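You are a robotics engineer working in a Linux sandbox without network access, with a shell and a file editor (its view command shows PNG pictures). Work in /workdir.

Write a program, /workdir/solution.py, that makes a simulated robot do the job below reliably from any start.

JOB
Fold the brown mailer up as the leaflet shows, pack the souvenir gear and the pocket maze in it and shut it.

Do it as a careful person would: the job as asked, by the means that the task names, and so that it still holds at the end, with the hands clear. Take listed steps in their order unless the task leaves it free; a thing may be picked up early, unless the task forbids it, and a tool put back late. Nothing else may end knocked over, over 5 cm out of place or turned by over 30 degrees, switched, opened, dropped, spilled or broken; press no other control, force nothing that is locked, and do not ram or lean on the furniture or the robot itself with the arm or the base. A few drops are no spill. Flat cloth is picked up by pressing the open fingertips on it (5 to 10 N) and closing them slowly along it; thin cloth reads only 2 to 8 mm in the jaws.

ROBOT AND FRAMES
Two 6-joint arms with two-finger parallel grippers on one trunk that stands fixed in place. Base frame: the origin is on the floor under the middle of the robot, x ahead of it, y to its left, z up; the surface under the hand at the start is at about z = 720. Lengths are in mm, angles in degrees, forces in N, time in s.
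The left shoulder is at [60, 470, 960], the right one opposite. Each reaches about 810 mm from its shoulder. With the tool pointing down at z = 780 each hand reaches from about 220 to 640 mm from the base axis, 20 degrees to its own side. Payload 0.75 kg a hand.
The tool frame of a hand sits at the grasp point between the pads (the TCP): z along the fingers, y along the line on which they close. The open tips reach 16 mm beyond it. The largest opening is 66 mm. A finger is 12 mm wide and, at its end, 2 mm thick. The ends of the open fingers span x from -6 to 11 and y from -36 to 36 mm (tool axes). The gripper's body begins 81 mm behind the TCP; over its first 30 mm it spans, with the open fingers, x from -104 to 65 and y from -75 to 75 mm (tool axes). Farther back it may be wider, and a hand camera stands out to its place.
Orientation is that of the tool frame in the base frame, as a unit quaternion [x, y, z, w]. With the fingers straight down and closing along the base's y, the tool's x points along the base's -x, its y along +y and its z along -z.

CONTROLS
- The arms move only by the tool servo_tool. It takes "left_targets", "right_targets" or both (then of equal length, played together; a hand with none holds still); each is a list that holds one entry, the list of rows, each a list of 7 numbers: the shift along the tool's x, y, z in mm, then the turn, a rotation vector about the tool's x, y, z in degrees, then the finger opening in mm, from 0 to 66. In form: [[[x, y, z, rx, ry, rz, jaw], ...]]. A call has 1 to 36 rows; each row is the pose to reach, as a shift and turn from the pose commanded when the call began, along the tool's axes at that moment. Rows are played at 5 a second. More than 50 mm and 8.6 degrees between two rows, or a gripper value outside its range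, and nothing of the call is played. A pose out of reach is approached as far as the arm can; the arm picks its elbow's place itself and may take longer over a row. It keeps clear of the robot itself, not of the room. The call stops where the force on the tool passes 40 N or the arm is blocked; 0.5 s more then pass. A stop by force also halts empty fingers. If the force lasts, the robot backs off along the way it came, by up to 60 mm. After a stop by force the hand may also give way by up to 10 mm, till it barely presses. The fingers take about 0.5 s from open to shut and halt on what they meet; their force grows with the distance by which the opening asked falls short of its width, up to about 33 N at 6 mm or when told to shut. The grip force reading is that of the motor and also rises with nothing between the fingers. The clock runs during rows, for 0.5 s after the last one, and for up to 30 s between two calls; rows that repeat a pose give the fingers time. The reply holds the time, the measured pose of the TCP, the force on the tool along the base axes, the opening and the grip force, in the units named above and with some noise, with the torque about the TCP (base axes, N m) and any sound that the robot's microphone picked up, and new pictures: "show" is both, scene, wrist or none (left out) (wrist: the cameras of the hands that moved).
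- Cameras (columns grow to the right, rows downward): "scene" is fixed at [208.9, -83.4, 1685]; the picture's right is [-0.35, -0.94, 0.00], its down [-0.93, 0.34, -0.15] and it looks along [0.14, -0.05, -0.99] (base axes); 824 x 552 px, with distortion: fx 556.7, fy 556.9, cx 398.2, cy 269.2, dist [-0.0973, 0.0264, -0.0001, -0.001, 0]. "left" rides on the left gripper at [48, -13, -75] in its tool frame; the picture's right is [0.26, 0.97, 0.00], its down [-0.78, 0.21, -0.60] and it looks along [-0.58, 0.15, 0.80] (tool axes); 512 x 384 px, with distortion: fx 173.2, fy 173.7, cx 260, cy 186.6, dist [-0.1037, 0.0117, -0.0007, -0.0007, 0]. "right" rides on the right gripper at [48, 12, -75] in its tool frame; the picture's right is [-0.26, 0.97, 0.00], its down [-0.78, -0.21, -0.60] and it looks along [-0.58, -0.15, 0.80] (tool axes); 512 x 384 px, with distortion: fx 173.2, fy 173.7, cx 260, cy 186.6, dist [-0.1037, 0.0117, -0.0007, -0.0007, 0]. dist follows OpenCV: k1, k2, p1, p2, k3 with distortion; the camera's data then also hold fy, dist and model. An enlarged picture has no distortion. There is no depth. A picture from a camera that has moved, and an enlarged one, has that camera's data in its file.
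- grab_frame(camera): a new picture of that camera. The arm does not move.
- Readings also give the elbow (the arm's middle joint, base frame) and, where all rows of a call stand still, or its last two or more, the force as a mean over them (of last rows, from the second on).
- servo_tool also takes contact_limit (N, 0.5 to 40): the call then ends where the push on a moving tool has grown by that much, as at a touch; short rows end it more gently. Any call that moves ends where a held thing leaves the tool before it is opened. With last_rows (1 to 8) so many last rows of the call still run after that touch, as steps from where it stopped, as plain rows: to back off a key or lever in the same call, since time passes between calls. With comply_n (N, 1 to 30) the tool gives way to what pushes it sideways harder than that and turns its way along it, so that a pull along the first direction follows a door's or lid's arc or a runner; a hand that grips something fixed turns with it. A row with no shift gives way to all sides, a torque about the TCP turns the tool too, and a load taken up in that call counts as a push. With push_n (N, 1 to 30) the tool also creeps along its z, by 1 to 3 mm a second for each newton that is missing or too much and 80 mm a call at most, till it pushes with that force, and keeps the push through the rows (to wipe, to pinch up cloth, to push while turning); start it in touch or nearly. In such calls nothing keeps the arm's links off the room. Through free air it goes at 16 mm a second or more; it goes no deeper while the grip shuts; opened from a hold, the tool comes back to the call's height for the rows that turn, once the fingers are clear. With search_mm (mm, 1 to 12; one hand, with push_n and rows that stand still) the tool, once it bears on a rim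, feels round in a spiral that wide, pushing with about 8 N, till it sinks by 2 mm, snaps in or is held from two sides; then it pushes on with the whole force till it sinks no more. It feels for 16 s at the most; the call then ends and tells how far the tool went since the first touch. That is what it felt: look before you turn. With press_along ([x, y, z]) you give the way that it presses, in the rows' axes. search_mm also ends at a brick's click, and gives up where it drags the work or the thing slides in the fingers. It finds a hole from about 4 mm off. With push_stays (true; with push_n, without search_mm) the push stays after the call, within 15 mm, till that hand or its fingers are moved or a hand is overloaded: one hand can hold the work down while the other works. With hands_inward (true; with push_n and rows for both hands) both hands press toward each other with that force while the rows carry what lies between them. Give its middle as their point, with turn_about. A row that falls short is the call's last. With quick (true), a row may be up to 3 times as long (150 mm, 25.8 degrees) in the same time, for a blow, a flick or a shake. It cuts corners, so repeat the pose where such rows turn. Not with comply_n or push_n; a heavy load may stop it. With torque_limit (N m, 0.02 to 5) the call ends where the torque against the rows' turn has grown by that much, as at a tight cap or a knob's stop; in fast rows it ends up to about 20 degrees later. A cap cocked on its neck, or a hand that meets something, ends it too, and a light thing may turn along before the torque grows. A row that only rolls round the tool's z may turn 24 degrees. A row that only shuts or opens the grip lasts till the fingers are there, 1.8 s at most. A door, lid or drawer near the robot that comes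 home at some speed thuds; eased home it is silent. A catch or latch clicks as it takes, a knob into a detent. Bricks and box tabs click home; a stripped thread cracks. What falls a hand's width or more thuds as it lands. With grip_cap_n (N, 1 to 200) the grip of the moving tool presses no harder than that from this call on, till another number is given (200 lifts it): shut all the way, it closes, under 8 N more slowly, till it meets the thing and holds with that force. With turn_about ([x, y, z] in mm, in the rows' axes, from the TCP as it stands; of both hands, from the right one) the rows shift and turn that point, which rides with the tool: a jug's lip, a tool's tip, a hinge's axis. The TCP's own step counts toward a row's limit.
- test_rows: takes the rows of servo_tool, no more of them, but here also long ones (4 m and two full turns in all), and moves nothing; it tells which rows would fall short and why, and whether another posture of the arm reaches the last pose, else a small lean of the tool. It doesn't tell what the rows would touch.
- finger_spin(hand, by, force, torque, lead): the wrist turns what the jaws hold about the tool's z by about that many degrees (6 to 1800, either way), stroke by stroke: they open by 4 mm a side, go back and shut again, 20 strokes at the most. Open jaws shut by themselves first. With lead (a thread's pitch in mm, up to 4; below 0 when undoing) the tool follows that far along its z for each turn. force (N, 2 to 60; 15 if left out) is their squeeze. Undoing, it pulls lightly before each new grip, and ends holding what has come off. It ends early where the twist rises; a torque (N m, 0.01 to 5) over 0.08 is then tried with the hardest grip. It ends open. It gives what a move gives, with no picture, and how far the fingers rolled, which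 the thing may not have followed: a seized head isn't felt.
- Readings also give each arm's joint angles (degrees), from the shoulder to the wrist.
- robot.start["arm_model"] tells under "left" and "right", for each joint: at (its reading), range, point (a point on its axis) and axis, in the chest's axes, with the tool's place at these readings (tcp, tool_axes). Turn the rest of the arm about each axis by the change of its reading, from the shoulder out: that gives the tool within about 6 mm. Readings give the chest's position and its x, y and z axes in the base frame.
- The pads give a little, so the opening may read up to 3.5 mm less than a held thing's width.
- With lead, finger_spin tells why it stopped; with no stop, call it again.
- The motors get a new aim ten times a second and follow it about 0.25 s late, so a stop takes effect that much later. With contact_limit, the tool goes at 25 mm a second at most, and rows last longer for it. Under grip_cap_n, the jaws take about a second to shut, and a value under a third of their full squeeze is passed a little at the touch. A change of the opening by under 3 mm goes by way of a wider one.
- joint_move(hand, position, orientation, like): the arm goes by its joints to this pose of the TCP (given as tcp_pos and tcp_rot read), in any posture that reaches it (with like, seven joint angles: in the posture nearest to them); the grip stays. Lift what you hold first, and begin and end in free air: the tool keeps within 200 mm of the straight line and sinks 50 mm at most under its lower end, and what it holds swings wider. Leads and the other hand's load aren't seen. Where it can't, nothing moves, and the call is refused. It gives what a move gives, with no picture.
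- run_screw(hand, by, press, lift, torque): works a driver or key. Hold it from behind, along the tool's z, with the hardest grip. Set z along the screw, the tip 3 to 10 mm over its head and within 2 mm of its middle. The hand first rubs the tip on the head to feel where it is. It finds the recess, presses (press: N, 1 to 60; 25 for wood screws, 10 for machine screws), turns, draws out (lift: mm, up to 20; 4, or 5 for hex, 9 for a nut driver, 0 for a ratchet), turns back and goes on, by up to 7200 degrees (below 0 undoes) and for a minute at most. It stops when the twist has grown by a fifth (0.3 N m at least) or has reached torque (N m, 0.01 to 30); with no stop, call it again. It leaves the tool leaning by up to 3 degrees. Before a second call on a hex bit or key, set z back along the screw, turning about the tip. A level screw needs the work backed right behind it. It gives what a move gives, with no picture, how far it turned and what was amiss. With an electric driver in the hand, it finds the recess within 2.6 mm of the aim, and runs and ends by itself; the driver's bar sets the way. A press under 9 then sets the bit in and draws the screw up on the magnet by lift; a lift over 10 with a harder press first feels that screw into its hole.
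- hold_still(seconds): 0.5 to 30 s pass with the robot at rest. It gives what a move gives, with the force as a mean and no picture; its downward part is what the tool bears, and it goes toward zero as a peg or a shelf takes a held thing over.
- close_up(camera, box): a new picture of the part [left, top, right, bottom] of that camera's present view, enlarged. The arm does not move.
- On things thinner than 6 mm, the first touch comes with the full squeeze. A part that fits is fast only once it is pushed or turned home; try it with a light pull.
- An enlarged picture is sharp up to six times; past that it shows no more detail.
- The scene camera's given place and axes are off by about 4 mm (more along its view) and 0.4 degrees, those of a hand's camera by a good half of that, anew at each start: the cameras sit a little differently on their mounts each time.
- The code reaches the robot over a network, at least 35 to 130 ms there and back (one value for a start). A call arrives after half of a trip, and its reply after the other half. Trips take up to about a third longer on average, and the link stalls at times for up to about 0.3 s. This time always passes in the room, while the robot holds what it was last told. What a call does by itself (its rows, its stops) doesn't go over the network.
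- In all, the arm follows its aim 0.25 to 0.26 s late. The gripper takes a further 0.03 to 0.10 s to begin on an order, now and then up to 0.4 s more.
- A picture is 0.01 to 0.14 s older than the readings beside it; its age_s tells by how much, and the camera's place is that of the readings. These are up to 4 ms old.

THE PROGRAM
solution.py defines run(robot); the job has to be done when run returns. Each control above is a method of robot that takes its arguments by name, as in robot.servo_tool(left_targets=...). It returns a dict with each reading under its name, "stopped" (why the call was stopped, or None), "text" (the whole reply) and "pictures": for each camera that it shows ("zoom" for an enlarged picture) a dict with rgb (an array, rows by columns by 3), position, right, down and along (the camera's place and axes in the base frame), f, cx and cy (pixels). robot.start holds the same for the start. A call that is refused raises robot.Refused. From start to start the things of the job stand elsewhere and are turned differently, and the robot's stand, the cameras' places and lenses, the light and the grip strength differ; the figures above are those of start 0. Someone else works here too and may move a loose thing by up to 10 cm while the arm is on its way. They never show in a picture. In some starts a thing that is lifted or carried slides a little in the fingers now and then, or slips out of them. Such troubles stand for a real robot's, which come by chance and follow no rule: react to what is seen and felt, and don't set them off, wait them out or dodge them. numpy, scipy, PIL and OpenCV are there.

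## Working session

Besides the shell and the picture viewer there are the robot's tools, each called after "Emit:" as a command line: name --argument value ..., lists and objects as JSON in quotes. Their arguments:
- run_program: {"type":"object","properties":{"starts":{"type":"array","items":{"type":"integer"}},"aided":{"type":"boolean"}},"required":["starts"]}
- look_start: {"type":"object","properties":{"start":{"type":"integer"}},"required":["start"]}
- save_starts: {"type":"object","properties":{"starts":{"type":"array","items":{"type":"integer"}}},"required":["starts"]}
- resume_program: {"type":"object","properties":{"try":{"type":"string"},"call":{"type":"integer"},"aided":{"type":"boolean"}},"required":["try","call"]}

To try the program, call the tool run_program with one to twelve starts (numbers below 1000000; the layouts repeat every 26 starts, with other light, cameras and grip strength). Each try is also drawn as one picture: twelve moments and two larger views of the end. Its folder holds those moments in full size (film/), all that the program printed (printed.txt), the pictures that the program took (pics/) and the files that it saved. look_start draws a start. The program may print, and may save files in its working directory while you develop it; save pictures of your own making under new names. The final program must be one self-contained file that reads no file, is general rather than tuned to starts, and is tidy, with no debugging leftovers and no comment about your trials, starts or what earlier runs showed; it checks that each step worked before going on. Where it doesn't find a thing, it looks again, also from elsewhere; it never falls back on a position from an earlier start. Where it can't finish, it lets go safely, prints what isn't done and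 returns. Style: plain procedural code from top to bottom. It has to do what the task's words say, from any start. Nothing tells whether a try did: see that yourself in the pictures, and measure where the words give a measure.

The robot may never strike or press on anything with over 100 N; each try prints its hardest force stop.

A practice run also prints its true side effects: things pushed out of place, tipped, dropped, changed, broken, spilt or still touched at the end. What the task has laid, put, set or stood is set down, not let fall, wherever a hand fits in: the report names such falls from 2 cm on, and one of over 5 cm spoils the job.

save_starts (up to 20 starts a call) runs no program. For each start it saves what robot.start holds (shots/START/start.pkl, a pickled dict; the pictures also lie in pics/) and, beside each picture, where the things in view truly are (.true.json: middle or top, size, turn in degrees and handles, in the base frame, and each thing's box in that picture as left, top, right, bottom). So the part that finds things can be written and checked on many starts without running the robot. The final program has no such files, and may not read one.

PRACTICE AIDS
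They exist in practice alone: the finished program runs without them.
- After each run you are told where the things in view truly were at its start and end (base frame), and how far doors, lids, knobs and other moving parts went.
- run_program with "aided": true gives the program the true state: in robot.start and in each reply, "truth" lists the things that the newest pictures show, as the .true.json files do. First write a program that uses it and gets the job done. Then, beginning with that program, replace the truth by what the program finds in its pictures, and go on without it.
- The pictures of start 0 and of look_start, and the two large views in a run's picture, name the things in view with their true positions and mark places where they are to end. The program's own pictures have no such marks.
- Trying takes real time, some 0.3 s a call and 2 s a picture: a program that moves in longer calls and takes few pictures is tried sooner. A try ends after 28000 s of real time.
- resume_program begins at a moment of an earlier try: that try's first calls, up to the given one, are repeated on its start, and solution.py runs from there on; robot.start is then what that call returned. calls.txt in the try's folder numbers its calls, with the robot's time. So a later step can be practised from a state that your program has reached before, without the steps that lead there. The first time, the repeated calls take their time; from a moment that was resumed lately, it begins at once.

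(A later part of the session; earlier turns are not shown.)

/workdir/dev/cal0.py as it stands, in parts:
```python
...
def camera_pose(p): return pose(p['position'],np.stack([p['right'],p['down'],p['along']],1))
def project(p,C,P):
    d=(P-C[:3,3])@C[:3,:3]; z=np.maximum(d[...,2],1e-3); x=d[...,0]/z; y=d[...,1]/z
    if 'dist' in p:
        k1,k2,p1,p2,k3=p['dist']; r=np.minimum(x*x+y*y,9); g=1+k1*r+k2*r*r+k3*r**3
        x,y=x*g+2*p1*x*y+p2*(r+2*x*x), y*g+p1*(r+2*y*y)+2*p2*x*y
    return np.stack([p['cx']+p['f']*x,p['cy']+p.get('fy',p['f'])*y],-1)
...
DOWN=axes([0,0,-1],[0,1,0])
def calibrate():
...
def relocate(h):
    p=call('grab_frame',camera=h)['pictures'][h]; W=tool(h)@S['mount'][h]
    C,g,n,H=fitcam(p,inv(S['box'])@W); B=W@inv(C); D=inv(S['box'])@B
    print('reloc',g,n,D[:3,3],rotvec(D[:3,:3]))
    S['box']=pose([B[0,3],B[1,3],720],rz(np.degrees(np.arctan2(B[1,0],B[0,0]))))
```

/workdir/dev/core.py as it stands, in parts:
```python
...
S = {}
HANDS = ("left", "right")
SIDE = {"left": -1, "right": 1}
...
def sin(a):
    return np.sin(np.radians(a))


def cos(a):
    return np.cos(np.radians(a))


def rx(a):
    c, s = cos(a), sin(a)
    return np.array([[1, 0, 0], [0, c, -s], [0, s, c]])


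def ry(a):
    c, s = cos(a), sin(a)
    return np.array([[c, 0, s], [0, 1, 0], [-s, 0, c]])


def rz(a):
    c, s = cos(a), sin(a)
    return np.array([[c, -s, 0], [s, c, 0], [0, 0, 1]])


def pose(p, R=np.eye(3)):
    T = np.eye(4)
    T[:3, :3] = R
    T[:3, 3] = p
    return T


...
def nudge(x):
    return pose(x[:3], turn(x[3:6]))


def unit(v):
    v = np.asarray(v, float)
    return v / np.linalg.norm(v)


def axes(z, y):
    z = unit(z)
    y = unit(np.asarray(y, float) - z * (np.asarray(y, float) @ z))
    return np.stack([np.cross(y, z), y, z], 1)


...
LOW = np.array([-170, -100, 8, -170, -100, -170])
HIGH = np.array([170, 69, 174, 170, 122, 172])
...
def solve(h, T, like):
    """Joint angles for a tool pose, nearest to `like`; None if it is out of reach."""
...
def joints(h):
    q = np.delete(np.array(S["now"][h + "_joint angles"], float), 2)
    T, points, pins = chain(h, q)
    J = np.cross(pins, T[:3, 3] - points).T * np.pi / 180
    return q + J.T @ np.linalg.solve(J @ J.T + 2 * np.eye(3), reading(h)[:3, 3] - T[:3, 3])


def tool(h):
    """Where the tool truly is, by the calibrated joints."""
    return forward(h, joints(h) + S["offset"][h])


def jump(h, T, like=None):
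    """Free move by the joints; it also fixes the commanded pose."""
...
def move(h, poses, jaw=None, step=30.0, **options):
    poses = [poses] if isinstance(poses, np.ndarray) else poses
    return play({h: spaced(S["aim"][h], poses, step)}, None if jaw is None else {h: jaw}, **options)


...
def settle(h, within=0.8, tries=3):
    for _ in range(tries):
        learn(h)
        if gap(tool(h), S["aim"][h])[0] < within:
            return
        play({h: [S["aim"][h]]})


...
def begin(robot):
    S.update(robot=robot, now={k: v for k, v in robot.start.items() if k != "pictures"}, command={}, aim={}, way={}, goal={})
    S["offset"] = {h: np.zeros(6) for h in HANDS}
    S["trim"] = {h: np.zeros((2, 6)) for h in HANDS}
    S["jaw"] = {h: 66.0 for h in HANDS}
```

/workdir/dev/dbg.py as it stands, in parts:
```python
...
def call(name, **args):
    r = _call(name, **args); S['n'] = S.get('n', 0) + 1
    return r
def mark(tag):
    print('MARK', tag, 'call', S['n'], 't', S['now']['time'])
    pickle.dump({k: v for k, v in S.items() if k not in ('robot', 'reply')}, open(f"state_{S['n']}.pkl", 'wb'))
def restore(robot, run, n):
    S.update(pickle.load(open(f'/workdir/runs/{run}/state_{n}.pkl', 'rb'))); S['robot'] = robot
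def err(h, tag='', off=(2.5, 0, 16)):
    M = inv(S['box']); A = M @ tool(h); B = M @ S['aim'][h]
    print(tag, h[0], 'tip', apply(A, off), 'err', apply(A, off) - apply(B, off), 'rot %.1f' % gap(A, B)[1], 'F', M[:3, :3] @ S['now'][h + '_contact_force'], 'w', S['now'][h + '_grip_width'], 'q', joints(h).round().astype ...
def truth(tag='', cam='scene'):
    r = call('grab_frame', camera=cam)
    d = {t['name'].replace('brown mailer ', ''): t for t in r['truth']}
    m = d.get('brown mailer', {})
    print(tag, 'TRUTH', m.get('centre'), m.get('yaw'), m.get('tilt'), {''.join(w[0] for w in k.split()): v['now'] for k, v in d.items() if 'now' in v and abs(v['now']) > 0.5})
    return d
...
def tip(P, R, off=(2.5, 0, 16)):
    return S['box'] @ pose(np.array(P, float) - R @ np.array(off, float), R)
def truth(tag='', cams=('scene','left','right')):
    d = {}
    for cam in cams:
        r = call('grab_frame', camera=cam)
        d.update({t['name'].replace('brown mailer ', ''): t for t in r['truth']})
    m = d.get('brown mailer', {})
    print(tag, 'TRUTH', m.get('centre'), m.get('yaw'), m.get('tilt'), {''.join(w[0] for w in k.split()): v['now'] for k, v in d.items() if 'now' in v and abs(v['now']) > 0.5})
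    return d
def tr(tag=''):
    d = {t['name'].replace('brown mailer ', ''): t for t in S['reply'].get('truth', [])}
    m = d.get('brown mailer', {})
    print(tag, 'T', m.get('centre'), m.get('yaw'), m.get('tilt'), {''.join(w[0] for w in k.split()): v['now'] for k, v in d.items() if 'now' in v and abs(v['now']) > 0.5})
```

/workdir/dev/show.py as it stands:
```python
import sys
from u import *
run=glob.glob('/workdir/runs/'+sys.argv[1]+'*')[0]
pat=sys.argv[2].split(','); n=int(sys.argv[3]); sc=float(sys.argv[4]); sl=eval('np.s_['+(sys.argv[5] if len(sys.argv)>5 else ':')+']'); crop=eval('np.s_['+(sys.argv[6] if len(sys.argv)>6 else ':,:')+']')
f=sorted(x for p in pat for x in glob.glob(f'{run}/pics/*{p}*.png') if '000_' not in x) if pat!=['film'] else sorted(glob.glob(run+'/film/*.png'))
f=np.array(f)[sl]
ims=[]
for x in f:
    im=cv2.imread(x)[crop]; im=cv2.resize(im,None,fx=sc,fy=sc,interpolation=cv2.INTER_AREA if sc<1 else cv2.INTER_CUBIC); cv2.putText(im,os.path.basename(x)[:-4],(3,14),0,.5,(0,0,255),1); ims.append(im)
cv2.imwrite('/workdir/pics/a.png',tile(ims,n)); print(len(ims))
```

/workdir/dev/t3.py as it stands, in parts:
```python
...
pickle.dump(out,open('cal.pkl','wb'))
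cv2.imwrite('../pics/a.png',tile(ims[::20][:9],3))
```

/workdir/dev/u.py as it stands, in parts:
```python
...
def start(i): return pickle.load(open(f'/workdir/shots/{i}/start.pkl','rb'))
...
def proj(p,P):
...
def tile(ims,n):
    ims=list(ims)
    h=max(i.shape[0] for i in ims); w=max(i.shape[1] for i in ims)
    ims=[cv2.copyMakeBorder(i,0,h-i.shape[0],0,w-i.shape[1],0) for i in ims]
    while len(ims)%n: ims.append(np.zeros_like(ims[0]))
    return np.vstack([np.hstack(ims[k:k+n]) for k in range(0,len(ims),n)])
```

```bash
cd /workdir; cat > dev/e7.py <<'EOF'
def run(robot):
    restore(robot,'013_start8',25)
    h='left'
    def P(a,w,jaw,u=-149.5):
        return tip([u,0,w],axes([-sin(a),0,-cos(a)],[-1,0,0]),(2.5,-jaw/2,16))
    move(h,[P(45,60,66,-175)],jaw=66,step=5)
    RL=axes([sin(45),0,-cos(45)],[-1,0,0]); o=(2.5,33,16)
    move(h,tip([-225,0,40],RL,o)); relocate(h)
    RR=axes([-sin(48),0,-cos(48)],[-1,0,0])
    move('right',[tip([-20,0,80],RR),tip([-20,0,20],RR),tip([-20,0,8],RR)],jaw=0); settle('right')
    move('right',tip([-20,0,0.5],RR),step=2); err('right')
    move(h,[tip([-220,0,10],RL,o)],step=10); settle(h); err(h,'',o)
    move(h,[tip([-220,0,4.5],RL,o)],step=2); settle(h); err(h,'',o)
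    move(h,[tip([-200,0,4.5],RL,o)],step=4,show='wrist'); err(h,'',o); tr()
    mark('under')
    def A(a,r): return tip([-88-r*cos(a),0,1+r*sin(a)],RL,(2.5,0,16))
    move(h,[tip([-185,0,15],RL,o)],step=5)
    move(h,[A(12,95)],jaw=0,step=5,show='wrist'); tr()
    move(h,[A(20,70),A(25,50)],step=5,show='wrist'); tr()
    a0=25
    for a in (40,60,90,110,125):
        move(h,[A(b,48) for b in range(a0,a+1,5)],step=6); truth(a,('scene','left')); err(h)
        a0=max(15,a-60)
        move(h,[A(b,48) for b in range(a,a0-1,-5)],step=6); truth('  back',('scene','left'))
        if a==90:
            call('hold_still',seconds=20); truth('  20s',('scene','left'))
    mark('end')
EOF
cat dev/core.py dev/cal0.py dev/dbg.py dev/e7.py > solution.py
```

```text
(no output)
```

Emit:
resume_program --try "013_start8" --call 25 --aided true

```text
start 8: the program ran to its end; ended at 149 s after 51 calls; force stops 0; side effects: mailer left side is still touched; mailer left inner is still touched; picture: runs/015_start8/film.png
truly, at the start (base frame, mm): brown mailer middle [320.0, 51.0, 721.0], turned -80.0 degrees; souvenir gear middle [447.0, -124.0, 728.0], turned 79.0 degrees; brown mailer inside top [324.0, 51.0, 723.0], turned -80.0 degrees; pocket maze middle [601.0, -73.0, 728.0], turned 18.0 degrees; brown mailer right inner wall middle [351.0, -130.0, 721.0], turned to 0.0 degrees (shut 90.0, open 0.0); brown mailer right wall top middle [345.0, -98.0, 721.0], turned to 0.0 degrees (shut 90.0, open 0.0); brown mailer right outer wall middle [340.0, -66.0, 721.0], turned to -0.0 degrees (shut 90.0, open 0.0); brown mailer right back ear middle [418.0, -42.0, 721.0], turned to 0.0 degrees (shut 90.0, open 0.0); brown mailer right front ear middle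 [259.0, -69.0, 721.0], turned to -0.0 degrees (shut 90.0, open 0.0); brown mailer right lid wing middle [497.0, -19.0, 721.0], turned to 0.0 degrees (shut 90.0, open 0.0); brown mailer left outer wall middle [301.0, 167.0, 721.0], turned to -0.0 degrees (shut 90.0, open 0.0); brown mailer back wall middle [401.0, 64.0, 721.0], turned to -0.0 degrees (shut 90.0, open 0.0); brown mailer left back ear middle [382.0, 171.0, 721.0], turned to 0.0 degrees (shut 90.0, open 0.0); brown mailer left wall top middle [295.0, 200.0, 721.0], turned to 0.0 degrees (shut 90.0, open 0.0); brown mailer front wall middle [240.0, 37.0, 721.0], turned to -0.0 degrees (shut 90.0, open 0.0); brown mailer left front ear middle [223.0, 144.0, 721.0], turned to -0.0 degrees (shut 90.0, open 0.0)
truly, at the end (base frame, mm): brown mailer middle [344.0, -21.0, 723.0], turned -78.0 degrees; souvenir gear middle [470.0, -199.0, 728.0], turned 94.0 degrees; brown mailer inside top [347.0, -21.0, 725.0], turned -78.0 degrees; pocket maze middle [609.0, -105.0, 728.0], turned 22.0 degrees; brown mailer left inner wall middle [307.0, 148.0, 760.0], turned to 22.2 degrees (shut 90.0, open 0.0); brown mailer left outer wall middle [319.0, 93.0, 731.0], turned to 11.4 degrees (shut 90.0, open 0.0); brown mailer left wall top middle [312.0, 125.0, 738.0], turned to 10.5 degrees (shut 90.0, open 0.0); brown mailer left front ear middle [242.0, 67.0, 724.0], turned to 0.2 degrees (shut 90.0, open 0.0); brown mailer left back ear middle [400.0, 101.0, 726.0], turned to 0.4 degrees (shut 90.0, open 0.0); brown mailer front wall middle [264.0, -38.0, 722.0], turned to 1.1 degrees (shut 90.0, open 0.0); brown mailer back wall middle [424.0, -4.0, 724.0], turned to -1.1 degrees (shut 90.0, open 0.0); brown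 mailer left lid wing middle [482.0, 109.0, 726.0], turned to 0.2 degrees (shut 90.0, open 0.0); brown mailer lid middle [502.0, 12.0, 724.0], turned to -0.0 degrees (shut 90.0, open 0.0); brown mailer right outer wall middle [368.0, -137.0, 723.0], turned to 0.6 degrees (shut 90.0, open 0.0); brown mailer right front ear middle [287.0, -144.0, 722.0], turned to 0.6 degrees (shut 90.0, open 0.0); brown mailer right back ear middle [445.0, -110.0, 723.0], turned to 0.3 degrees (shut 90.0, open 0.0)
truly, parts that move: brown mailer right inner wall turns from 90 (shut) to 0 (open) degrees: 0 at the start, 0 to 0 on the way, 0 at the end; brown mailer right wall top turns from 90 (shut) to 0 (open) degrees: 0 at the start, 0 to 0 on the way, 0 at the end; brown mailer right outer wall turns from 90 (shut) to 0 (open) degrees: -0 at the start, -0 to 0.6 on the way, 0.6 at the end; brown mailer right back ear turns from 90 (shut) to 0 (open) degrees: 0 at the start, 0 to 0.4 on the way, 0.3 at the end; brown mailer right front ear turns from 90 (shut) to 0 (open) degrees: -0 at the start, -0 to 0.6 on the way, 0.6 at the end; brown mailer right lid wing turns from 90 (shut) to 0 (open) degrees: 0 at the start, 0 to 0 on the way, 0 at the end; brown mailer left outer wall turns from 90 (shut) to 0 (open) degrees: -0 at the start, -0.1 to 11.4 on the way, 11.4 at the end; brown mailer back wall turns from 90 (shut) to 0 (open) degrees: -0 at the start, -1.1 to 0.1 on the way, -1.1 at the end
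reloc 230 243 [ 5.4  3.  -0.5] [0.1 0.  0.4]
 r tip [-21.1   1.2   2.7] err [-1.1  1.2  2.2] rot 0.2 F [ 5.1 -4.6  5. ] w 0.0 q [ 52  53  85  84  33 -27]
 l tip [-220.9   -0.1    9.8] err [-0.9 -0.1 -0.2] rot 0.3 F [ 2.4 -0.6  3.5] w 66.0 q [ 22  26 146 110  43 -77]
 l tip [-220.9    1.     4.4] err [-0.9  1.  -0.1] rot 0.9 F [2.3 1.5 2.7] w 66.0 q [ 22  28 146 112  43 -79]
 l tip [-201.7   -1.1    3.9] err [-1.7 -1.1 -0.6] rot 0.5 F [-4.3 -2.8  4.7] w 66.0 q [ 26  28 144 114  42 -77]
 T [324.0, 44.0, 721.0] -80.0 0 {'liw': 9.0, 'low': 0.8}
MARK under call 40 t 86.5
 T [327.0, 39.0, 721.0] -80.0 0 {'liw': 30.9, 'lwt': 8.9}
 T [338.0, -1.0, 721.0] -79.0 0 {'liw': 36.6, 'lwt': 5.7}
40 TRUTH [337.0, -6.0, 721.0] -79.0 0 {'liw': 34.0, 'low': 2.5, 'lwt': 8.6}
 l tip [-127.2    1.4   31.2] err [-2.4  1.4 -0.7] rot 0.9 F [-4.7 -0.9 -6. ] w 1.9 q [ 35  28 137 118  37 -70]
  back TRUTH [337.0, -7.0, 722.0] -80.0 0 {'liw': 36.3}
60 TRUTH [337.0, -16.0, 721.0] -79.0 0 {'liw': 28.3, 'low': 9.7, 'lwt': 7.9}
 l tip [-116.    -0.4   39.7] err [-4.  -0.4 -2.9] rot 0.8 F [-7.  -0.7 -6.2] w 1.7 q [ 37  27 136 115  35 -65]
  back TRUTH [336.0, -8.0, 722.0] -80.0 0 {'liw': 36.2}
90 TRUTH [344.0, -26.0, 721.0] -78.0 0 {'liw': 33.0, 'low': 6.8, 'lwt': 13.6}
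 l tip [-101.     1.4   40.4] err [-13.    1.4  -8.6] rot 2.2 F [-20.4  -3.1   5.9] w 2.7 q [ 39  27 133 113  32 -60]
  back TRUTH [338.0, -6.0, 722.0] -79.0 0 {'liw': 34.8, 'lwt': 8.4}
  20s TRUTH [338.0, -5.0, 721.0] -79.0 0 {'liw': 34.8, 'lwt': 7.1}
110 TRUTH [353.0, -42.0, 721.0] -76.0 0 {'liw': 28.9, 'low': 3.8, 'lwt': 18.9}
 l tip [-84.5   2.6  36.7] err [-12.9   2.6  -9.4] rot 2.8 F [-17.1  -3.6   1.9] w 2.5 q [ 41  29 130 115  31 -59]
  back TRUTH [343.0, -11.0, 723.0] -78.0 1 {'liw': 26.5, 'low': 7.4, 'lwt': 10.7, 'fw': 1.2, 'bw': -1.0}
125 TRUTH [353.0, -61.0, 722.0] -77.0 0 {'low': 2.6, 'liw': 26.6, 'lwt': 18.9, 'fw': 1.0}
 l tip [-67.1  -0.7  33.6] err [-6.6 -0.7 -6.7] rot 1.7 F [-7.4 -2.9  0.7] w 2.1 q [ 43  31 128 116  31 -59]
  back TRUTH [344.0, -21.0, 723.0] -78.0 1 {'liw': 22.2, 'low': 11.4, 'lwt': 10.5, 'fw': 1.1, 'bw': -1.1, 'row': 0.6, 'rfe': 0.6}
MARK end call 76 t 148.6
```

```bash
cd /workdir/dev; python3 show.py 015 left 4 0.75
```

```text
16
```

View /workdir/pics/a.png

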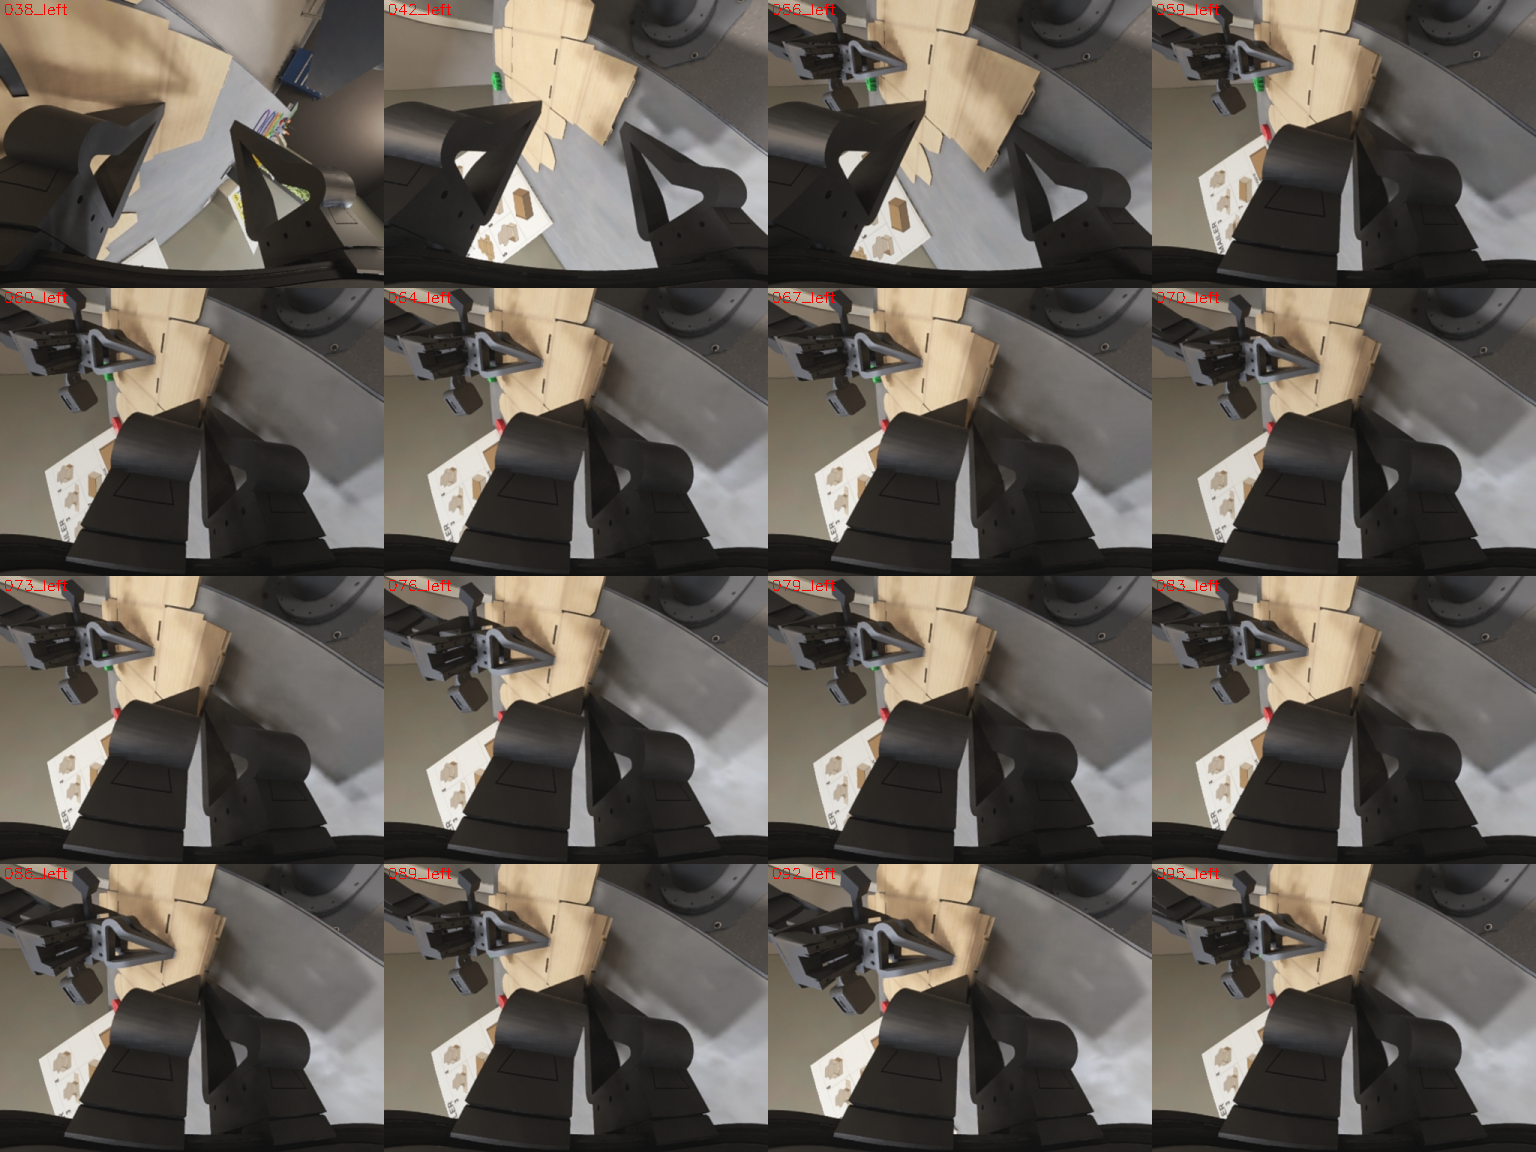

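View /workdir/runs/015_start8/film.png

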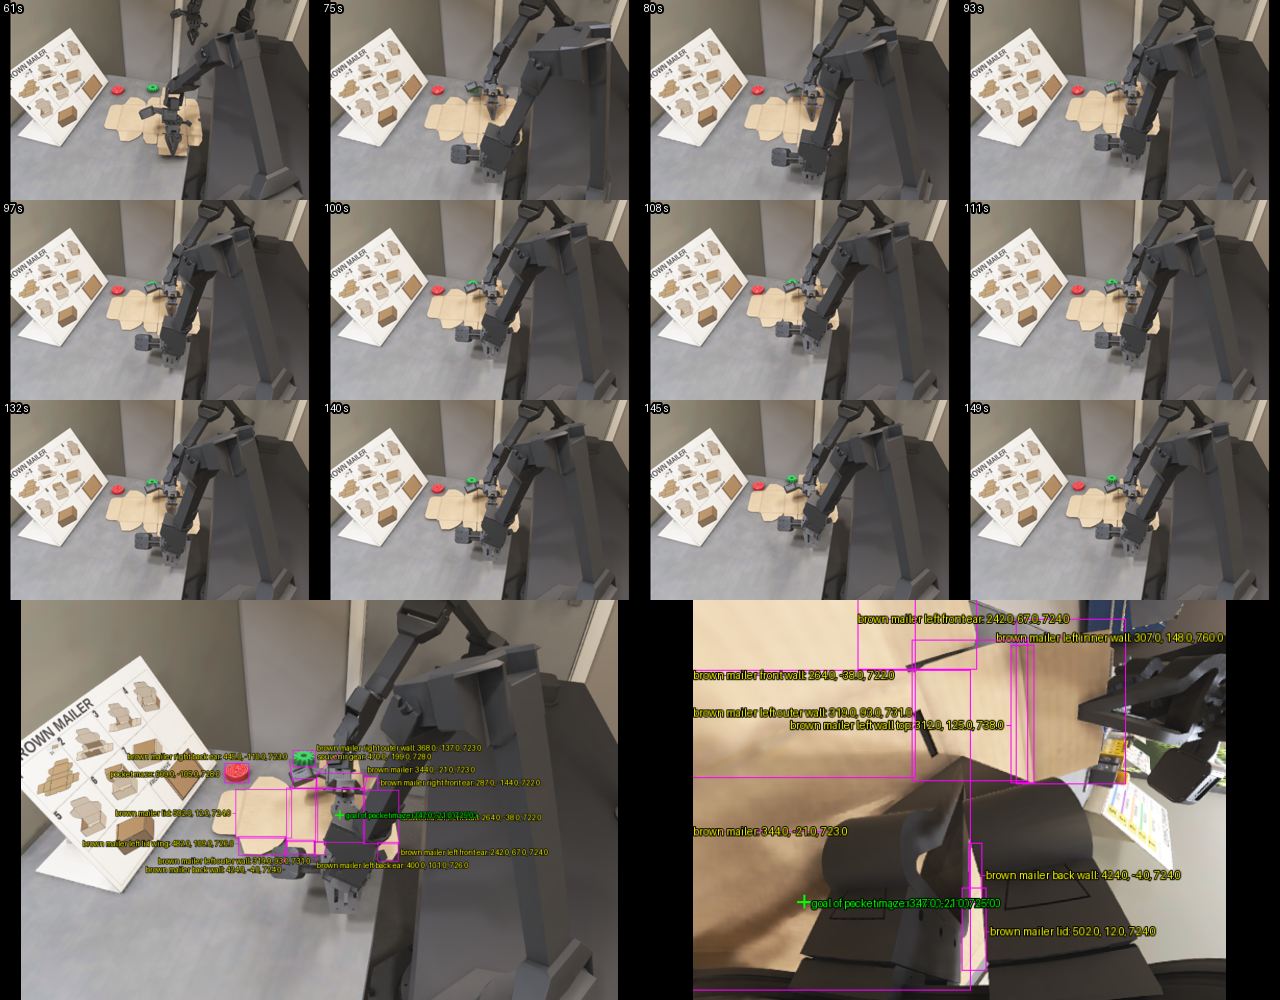

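```bash
cd /workdir; cat > dev/e7.py <<'EOF'
def run(robot):
    restore(robot,'015_start8',40)
    h='left'
    RL=axes([sin(45),0,-cos(45)],[-1,0,0]); o=(2.5,33,16)
    def A(a,r,o=(2.5,0,16)): return tip([-86-r*cos(a),0,1+r*sin(a)],RL,o)
    move(h,[tip([-185,0,15],RL,o)],step=5)
    move(h,[A(12,95,o)],step=5,show='wrist'); tr()
    move(h,[A(20,70,o),A(25,50,o),A(45,48,o)],step=5,show='wrist'); tr()
    move(h,[A(10,70,o),tip([-230,0,15],RL,o)],step=8,show='wrist'); tr()
    move(h,[tip([-230,0,10],RL)],step=8,jaw=0,show='wrist'); tr()
    move(h,[A(10,55),A(15,48)],step=8,show='wrist'); tr()
    mark('closed')
    a0=15
    for a in (60,90,110,125):
        move(h,[A(b,48) for b in range(a0,a+1,5)],step=6); truth(a,('scene','left')); err(h)
        a0=max(15,a-60)
        move(h,[A(b,48) for b in range(a,a0-1,-5)],step=6); truth('  back',('scene','left'))
        if a==90:
            call('hold_still',seconds=20); truth('  20s',('scene','left'))
    mark('end')
EOF
cat dev/core.py dev/cal0.py dev/dbg.py dev/e7.py > solution.py
```

```text
(no output)
```

Emit:
resume_program --try "015_start8" --call 40 --aided true

```text
start 8: the program ran to its end; ended at 155 s after 33 calls; force stops 1, the hardest at 41 N; side effects: mailer left side is still touched; mailer left inner is still touched; picture: runs/016_start8/film.png
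truly, at the start (base frame, mm): brown mailer middle [320.0, 51.0, 721.0], turned -80.0 degrees; souvenir gear middle [447.0, -124.0, 728.0], turned 79.0 degrees; brown mailer inside top [324.0, 51.0, 723.0], turned -80.0 degrees; pocket maze middle [601.0, -73.0, 728.0], turned 18.0 degrees; brown mailer right inner wall middle [351.0, -130.0, 721.0], turned to 0.0 degrees (shut 90.0, open 0.0); brown mailer right wall top middle [345.0, -98.0, 721.0], turned to 0.0 degrees (shut 90.0, open 0.0); brown mailer right outer wall middle [340.0, -66.0, 721.0], turned to -0.0 degrees (shut 90.0, open 0.0); brown mailer right back ear middle [418.0, -42.0, 721.0], turned to 0.0 degrees (shut 90.0, open 0.0); brown mailer right front ear middle [259.0, -69.0, 721.0], turned to -0.0 degrees (shut 90.0, open 0.0); brown mailer right lid wing middle [497.0, -19.0, 721.0], turned to 0.0 degrees (shut 90.0, open 0.0); brown mailer left outer wall middle [301.0, 167.0, 721.0], turned to -0.0 degrees (shut 90.0, open 0.0); brown mailer back wall middle [401.0, 64.0, 721.0], turned to -0.0 degrees (shut 90.0, open 0.0); brown mailer left back ear middle [382.0, 171.0, 721.0], turned to 0.0 degrees (shut 90.0, open 0.0); brown mailer left wall top middle [295.0, 200.0, 721.0], turned to 0.0 degrees (shut 90.0, open 0.0); brown mailer front wall middle [240.0, 37.0, 721.0], turned to -0.0 degrees (shut 90.0, open 0.0); brown mailer left front ear middle [223.0, 144.0, 721.0], turned to -0.0 degrees (shut 90.0, open 0.0)
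truly, at the end (base frame, mm): brown mailer middle [344.0, -22.0, 721.0], turned -80.0 degrees; souvenir gear middle [458.0, -165.0, 728.0], turned 85.0 degrees; brown mailer inside top [348.0, -21.0, 723.0], turned -80.0 degrees; pocket maze middle [603.0, -80.0, 728.0], turned 19.0 degrees; brown mailer left inner wall middle [316.0, 141.0, 775.0], turned to 20.2 degrees (shut 90.0, open 0.0); brown mailer left outer wall middle [324.0, 91.0, 735.0], turned to 27.6 degrees (shut 90.0, open 0.0); brown mailer left wall top middle [319.0, 119.0, 751.0], turned to 2.2 degrees (shut 90.0, open 0.0); brown mailer left back ear middle [405.0, 98.0, 722.0], turned to 0.4 degrees (shut 90.0, open 0.0); brown mailer left front ear middle [246.0, 70.0, 722.0], turned to 0.4 degrees (shut 90.0, open 0.0); brown mailer back wall middle [425.0, -8.0, 722.0], turned to 0.0 degrees (shut 90.0, open 0.0); brown mailer front wall middle [264.0, -36.0, 722.0], turned to 0.1 degrees (shut 90.0, open 0.0); brown mailer left lid wing middle [488.0, 103.0, 722.0], turned to 0.3 degrees (shut 90.0, open 0.0); brown mailer lid middle [504.0, 6.0, 722.0], turned to -0.0 degrees (shut 90.0, open 0.0); brown mailer right outer wall middle [365.0, -138.0, 722.0], turned to 0.0 degrees (shut 90.0, open 0.0); brown mailer right back ear middle [442.0, -114.0, 722.0], turned to 0.3 degrees (shut 90.0, open 0.0); brown mailer right front ear middle [284.0, -142.0, 722.0], turned to 0.0 degrees (shut 90.0, open 0.0)
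truly, parts that move: brown mailer right inner wall turns from 90 (shut) to 0 (open) degrees: 0 at the start, 0 to 0 on the way, 0 at the end; brown mailer right wall top turns from 90 (shut) to 0 (open) degrees: 0 at the start, 0 to 0 on the way, 0 at the end; brown mailer right outer wall turns from 90 (shut) to 0 (open) degrees: -0 at the start, -0 to 0.2 on the way, 0 at the end; brown mailer right back ear turns from 90 (shut) to 0 (open) degrees: 0 at the start, 0 to 0.3 on the way, 0.3 at the end; brown mailer right front ear turns from 90 (shut) to 0 (open) degrees: -0 at the start, -0 to -0 on the way, 0 at the end; brown mailer right lid wing turns from 90 (shut) to 0 (open) degrees: 0 at the start, 0 to 0.2 on the way, 0.2 at the end; brown mailer left outer wall turns from 90 (shut) to 0 (open) degrees: -0 at the start, -0 to 46.2 on the way, 27.6 at the end; brown mailer back wall turns from 90 (shut) to 0 (open) degrees: -0 at the start, -0 to -0 on the way, 0 at the end
 T [326.0, 36.0, 721.0] -79.0 0 {'liw': 14.2, 'lwt': 4.1, 'low': 6.4}
 T [335.0, 5.0, 721.0] -79.0 0 {'liw': 15.3, 'lwt': 5.9, 'low': 19.4}
 T [335.0, 5.0, 721.0] -79.0 0 {'low': 5.6, 'liw': 10.7, 'lwt': 1.3}
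 T [335.0, 5.0, 721.0] -79.0 0 {'low': 5.6, 'lwt': 1.3, 'liw': 10.7}
 T [342.0, -19.0, 722.0] -78.0 0 {'liw': 13.4, 'low': 4.8, 'lwt': 3.1}
MARK closed call 46 t 102.8
60 TRUTH [343.0, -19.0, 721.0] -78.0 0 {'liw': 34.0, 'low': 8.0, 'lwt': 14.0}
 l tip [-112.8    0.3   41.4] err [-2.8  0.3 -1.2] rot 0.5 F [-5.  -0.4 -4.5] w 0.0 q [ 37  27 136 116  35 -65]
  back TRUTH [343.0, -19.0, 721.0] -78.0 0 {'liw': 15.7, 'low': 6.1, 'lwt': 2.1}
90 TRUTH [343.0, -19.0, 721.0] -78.0 0 {'liw': 37.3, 'low': 23.3, 'lwt': 12.2}
 l tip [-89.5  -0.5  47. ] err [-3.5 -0.5 -2. ] rot 0.6 F [-8.3 -3.1  4.8] w 0.0 q [ 40  27 132 114  33 -60]
  back TRUTH [342.0, -19.0, 721.0] -78.0 0 {'liw': 19.5, 'low': 10.7, 'lwt': 2.4}
  20s TRUTH [342.0, -19.0, 721.0] -78.0 0 {'liw': 18.8, 'low': 9.3, 'lwt': 2.0}
110 TRUTH [342.0, -18.0, 721.0] -79.0 0 {'liw': 22.1, 'lwt': 4.8, 'low': 42.0}
 l tip [-72.4   0.4  44.8] err [-2.8  0.4 -1.4] rot 0.8 F [-6.9 -2.2  4.1] w 0.0 q [ 42  28 129 115  31 -59]
  back TRUTH [342.0, -19.0, 721.0] -79.0 0 {'liw': 19.7, 'low': 20.5, 'lwt': 2.2}
stopped: stopped in row 18 (left hand): the force on the tool passed its limit at 41 N (the readings are from after the stop); the commanded pose is now the measured one
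125 TRUTH [344.0, -22.0, 721.0] -80.0 0 {'liw': 21.4, 'lwt': 1.8, 'low': 46.1}
 l tip [-65.1   5.3  47.2] err [0. 0. 0.] rot 0.0 F [-0.9  0.2  1.2] w 0.0 q [ 43  29 128 115  31 -58]
  back TRUTH [344.0, -22.0, 721.0] -80.0 0 {'liw': 20.2, 'low': 27.6}
MARK end call 73 t 154.8
```

```bash
cd /workdir; python3 - <<'EOF'
import sys; sys.path.insert(0,'dev')
from u import *
p=start(8)['pictures']['scene']; print(p['position'],p['along'],p['right'],p['f'])
EOF
cat > dev/e8.py <<'EOF'
def run(robot):
    restore(robot,'008_start8',16)
    p=robot.start['pictures'].get('scene') or call('grab_frame',camera='scene')['pictures']['scene']
    h='right'; log=[]
    P=np.array([380,0,900.]); view=unit(P-p['position'])
    z=unit(np.array([0.4,1,0])-view*(view@np.array([0.4,1,0])))
    R=axes(z,np.cross(z,view))
    for spin,jaw in ((0,66),(0,0),(90,0),(180,30),(-90,66)):
        T=pose(P+z*70,R@rz(spin))
        print(solve(h,T,np.array([50,0,90,0,30,0])))
        try: jump(h,T,[50,0,90,0,30,0])
        except Exception as e: print(e); continue
        move(h,T,jaw=jaw,rest=3)
        c=project(p,camera_pose(p),P-z*40); hw=190*p['f']/np.linalg.norm(P-p['position'])
        r=call('close_up',camera='scene',box=[int(max(0,c[0]-hw)),int(max(0,c[1]-hw)),int(min(824,c[0]+hw)),int(min(552,c[1]+hw))])
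        log.append((tool(h),r['pictures']['zoom'],spin,jaw))
    pickle.dump(log,open('log.pkl','wb'))
EOF
cat dev/core.py dev/cal0.py dev/dbg.py dev/e8.py > solution.py
```

```text
[ 237.4  715.1 1367.7] [ 0.182  -0.7609 -0.6228] [-0.9726 -0.2326  0.    ] 638.6
```

Emit:
resume_program --try "008_start8" --call 16

```text
start 8: the program ran to its end; ended at 73 s after 16 calls; force stops 0; side effects: none; picture: runs/017_start8/film.png
truly, at the start (base frame, mm): brown mailer middle [320.0, 51.0, 721.0], turned -80.0 degrees; souvenir gear middle [447.0, -124.0, 728.0], turned 79.0 degrees; brown mailer inside top [324.0, 51.0, 723.0], turned -80.0 degrees; pocket maze middle [601.0, -73.0, 728.0], turned 18.0 degrees; brown mailer right inner wall middle [351.0, -130.0, 721.0], turned to 0.0 degrees (shut 90.0, open 0.0); brown mailer right wall top middle [345.0, -98.0, 721.0], turned to 0.0 degrees (shut 90.0, open 0.0); brown mailer right outer wall middle [340.0, -66.0, 721.0], turned to -0.0 degrees (shut 90.0, open 0.0); brown mailer right back ear middle [418.0, -42.0, 721.0], turned to 0.0 degrees (shut 90.0, open 0.0); brown mailer right front ear middle [259.0, -69.0, 721.0], turned to -0.0 degrees (shut 90.0, open 0.0); brown mailer right lid wing middle [497.0, -19.0, 721.0], turned to 0.0 degrees (shut 90.0, open 0.0); brown mailer left outer wall middle [301.0, 167.0, 721.0], turned to -0.0 degrees (shut 90.0, open 0.0); brown mailer back wall middle [401.0, 64.0, 721.0], turned to -0.0 degrees (shut 90.0, open 0.0); brown mailer left back ear middle [382.0, 171.0, 721.0], turned to 0.0 degrees (shut 90.0, open 0.0); brown mailer left wall top middle [295.0, 200.0, 721.0], turned to 0.0 degrees (shut 90.0, open 0.0); brown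 mailer front wall middle [240.0, 37.0, 721.0], turned to -0.0 degrees (shut 90.0, open 0.0); brown mailer left front ear middle [223.0, 144.0, 721.0], turned to -0.0 degrees (shut 90.0, open 0.0)
truly, at the end (base frame, mm): brown mailer middle [320.0, 51.0, 721.0], turned -80.0 degrees; souvenir gear middle [447.0, -124.0, 728.0], turned 79.0 degrees; brown mailer inside top [324.0, 51.0, 723.0], turned -80.0 degrees; pocket maze middle [601.0, -73.0, 728.0], turned 18.0 degrees; brown mailer back wall middle [401.0, 64.0, 721.0], turned to -0.0 degrees (shut 90.0, open 0.0); brown mailer lid middle [480.0, 78.0, 721.0], turned to -0.0 degrees (shut 90.0, open 0.0); brown mailer right back ear middle [418.0, -42.0, 721.0], turned to 0.0 degrees (shut 90.0, open 0.0); brown mailer right lid wing middle [497.0, -19.0, 721.0], turned to 0.0 degrees (shut 90.0, open 0.0); brown mailer right outer wall middle [340.0, -66.0, 721.0], turned to -0.0 degrees (shut 90.0, open 0.0); brown mailer left back ear middle [382.0, 171.0, 721.0], turned to 0.0 degrees (shut 90.0, open 0.0); brown mailer left lid wing middle [464.0, 175.0, 721.0], turned to 0.0 degrees (shut 90.0, open 0.0); brown mailer tuck flap middle [556.0, 91.0, 721.0], turned to -0.0 degrees (shut 90.0, open 0.0); brown mailer left inner wall middle [290.0, 231.0, 721.0], turned to 0.0 degrees (shut 90.0, open 0.0); brown mailer right wall top middle [345.0, -98.0, 721.0], turned to 0.0 degrees (shut 90.0, open 0.0); brown mailer left wall top middle [295.0, 200.0, 721.0], turned to 0.0 degrees (shut 90.0, open 0.0); brown mailer left outer wall middle [301.0, 167.0, 721.0], turned to -0.0 degrees (shut 90.0, open 0.0)
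truly, parts that move: brown mailer right inner wall turns from 90 (shut) to 0 (open) degrees: 0 at the start, 0 to 0 on the way, 0 at the end; brown mailer right wall top turns from 90 (shut) to 0 (open) degrees: 0 at the start, 0 to 0 on the way, 0 at the end; brown mailer right outer wall turns from 90 (shut) to 0 (open) degrees: -0 at the start, -0 to -0 on the way, -0 at the end; brown mailer right back ear turns from 90 (shut) to 0 (open) degrees: 0 at the start, 0 to 0 on the way, 0 at the end; brown mailer right front ear turns from 90 (shut) to 0 (open) degrees: -0 at the start, -0 to -0 on the way, -0 at the end; brown mailer right lid wing turns from 90 (shut) to 0 (open) degrees: 0 at the start, 0 to 0 on the way, 0 at the end; brown mailer left outer wall turns from 90 (shut) to 0 (open) degrees: -0 at the start, -0 to -0 on the way, -0 at the end; brown mailer back wall turns from 90 (shut) to 0 (open) degrees: -0 at the start, -0 to -0 on the way, -0 at the end
[ 60.4  38.5  90.3 -99.5  21.2  64. ]
[ 60.4  38.5  90.3 -99.5  21.2  64. ]
[ 60.4  38.5  90.3  80.5 -21.2 -26. ]
[ 60.4  38.5  90.3  80.5 -21.2  64. ]
[ 60.4  38.5  90.3 -99.5  21.2 -26. ]
```

```bash
cd /workdir/dev; cat > t6.py <<'EOF'
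from u import *
log=pickle.load(open('../runs/017_start8/log.pkl','rb'))
ims=[]
for T,p,spin,jaw in log:
    s=2.0
    a=np.arange(-120,120,1/s); z=np.arange(-230,30,1/s)
    A,Z=np.meshgrid(a,z)
    k=1 if spin%180==0 else 0
    P=T[:3,3]+A[...,None]*T[:3,k]+Z[...,None]*T[:3,2]
    uv=proj(p,P).astype(np.float32)
    im=cv2.remap(p['rgb'],uv[...,0],uv[...,1],cv2.INTER_LINEAR)
    im=(255*(im/255.)**0.6).astype(np.uint8)[:,:,::-1].copy()
    for g in range(-120,121,20):
        x=int((g+120)*s); im[::4,min(x,im.shape[1]-1)]=(0,0,255); cv2.putText(im,str(g),(x,10),0,.35,(255,0,0),1)
    for g in range(-220,21,20):
        y=int((g+230)*s); im[y,::4]=(0,0,255); cv2.putText(im,str(g),(0,y),0,.35,(255,0,0),1)
    cv2.putText(im,'xy'[k]+f' spin {spin} jaw {jaw}',(150,510),0,.5,(0,0,255),1)
    ims.append(im)
cv2.imwrite('../pics/a.png',tile(ims,3))
EOF
python3 t6.py
```

```text
(no output)
```

View /workdir/pics/a.png

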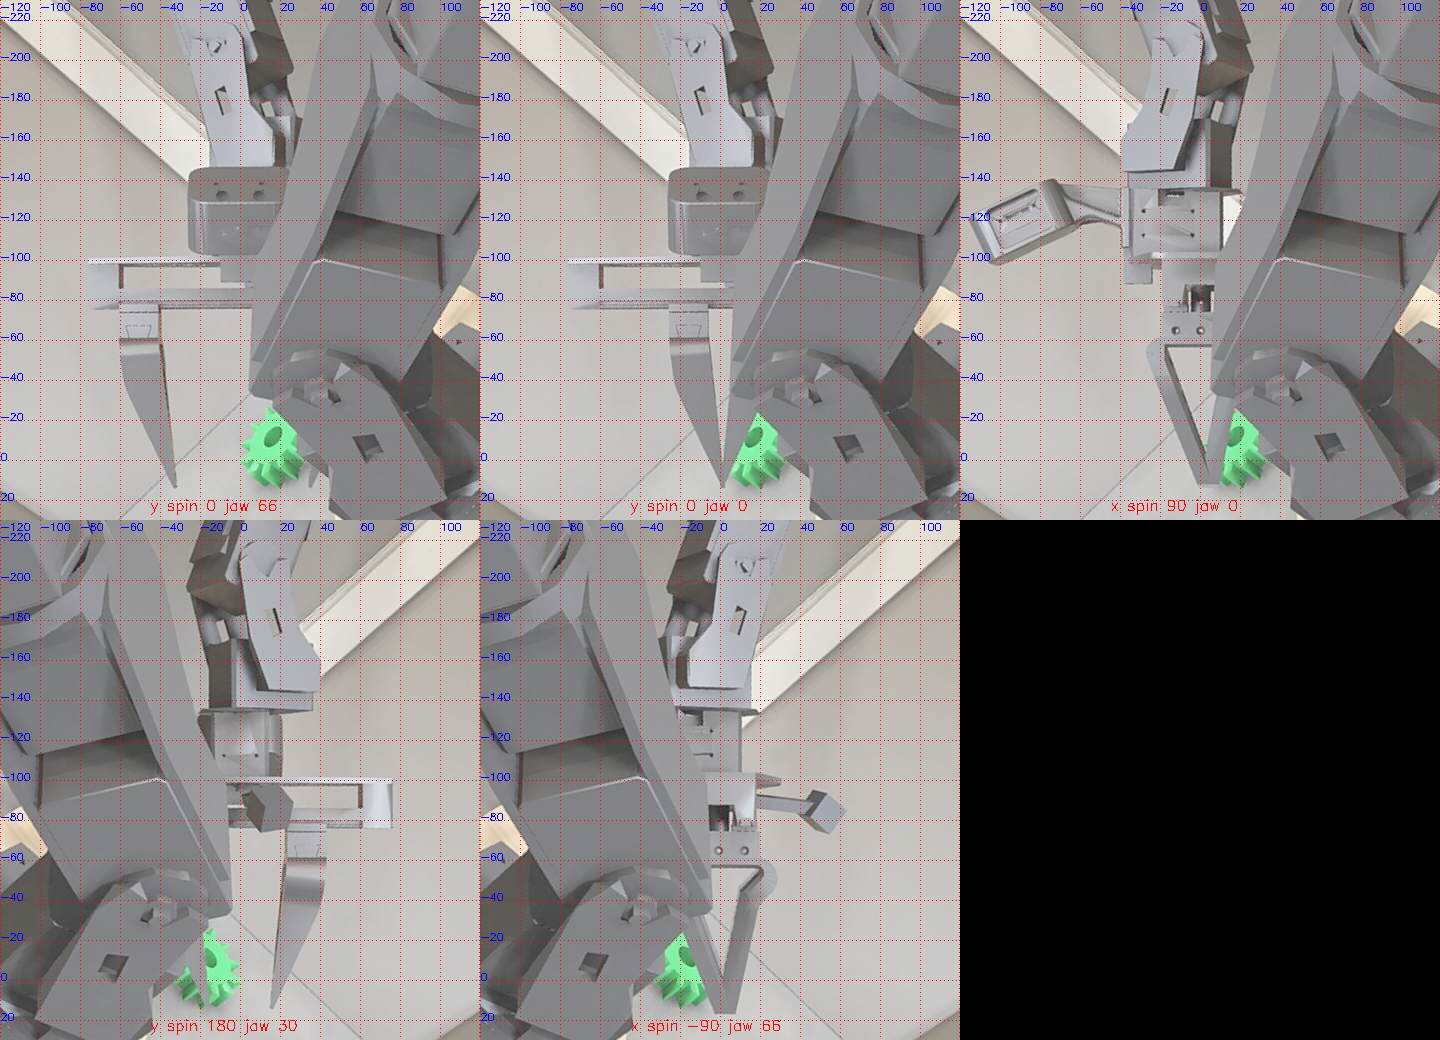

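```bash
cd /workdir
cat >> dev/dbg.py <<'EOF'
LOG = []
_call2 = call
def call(name, **args):
    r = _call2(name, **args)
    if name == 'servo_tool' and not r['stopped']:
        LOG.append({h: (S['command'][h].copy(), S['way'][h].copy(), joints(h), np.r_[r[h + '_contact_force'], r[h + '_moment']], S.get('tag'), h + '_targets' in args) for h in HANDS if h in S['command']})
    return r
def dump(): pickle.dump(LOG, open('log.pkl', 'wb'))
EOF
cat > dev/e8.py <<'EOF'
def run(robot):
    begin(robot)
    m=[t for t in robot.start['truth'] if t['name']=='brown mailer'][0]
    S['box']=pose([m['centre'][0],m['centre'][1],720],rz(m['yaw']))
    calibrate(); mark('calibrated')
    rng=np.random.default_rng(1)
    for h in HANDS:
        s=SIDE[h]
        for k in range(9):
            while True:
                P=[rng.uniform(-40,40)+s*40,rng.uniform(-40,40),0]
                R=ry(s*rng.uniform(0,45))@rx(rng.uniform(-20,15))@axes([0,0,-1],[-1,0,0])@rz(rng.choice([0,-90*s,90*s])+rng.uniform(-10,10))
                q=solve(h,tip(P,R),joints(h))
                if q is not None and (q>LOW+10).all() and (q<HIGH-10).all() and q[2]>35 and q[4]>20: break
            S['tag']='free'
            T=lambda w,du=0,dv=0: tip(np.add(P,[du,dv,w]),R)
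            move(h,T(70),jaw=0,rest=1)
            for j in range(3):
                move(h,T(rng.uniform(30,60),*rng.uniform(-25,25,2))@nudge(np.r_[0,0,0,rng.uniform(-5,5,3)]),rest=1)
            move(h,T(25),rest=1); move(h,T(12),step=5,rest=1); err(h,'free')
            S['tag']='press'
            for w in (4,1,-2,-5):
                if move(h,T(w),step=3,rest=2): break
            err(h,'press')
            S['tag']='up'
            move(h,T(70),rest=1)
        move(h,pose([300,-330*s,900],DOWN))
    dump()
EOF
cat dev/core.py dev/cal0.py dev/dbg.py dev/e8.py > solution.py
```

```text
(no output)
```

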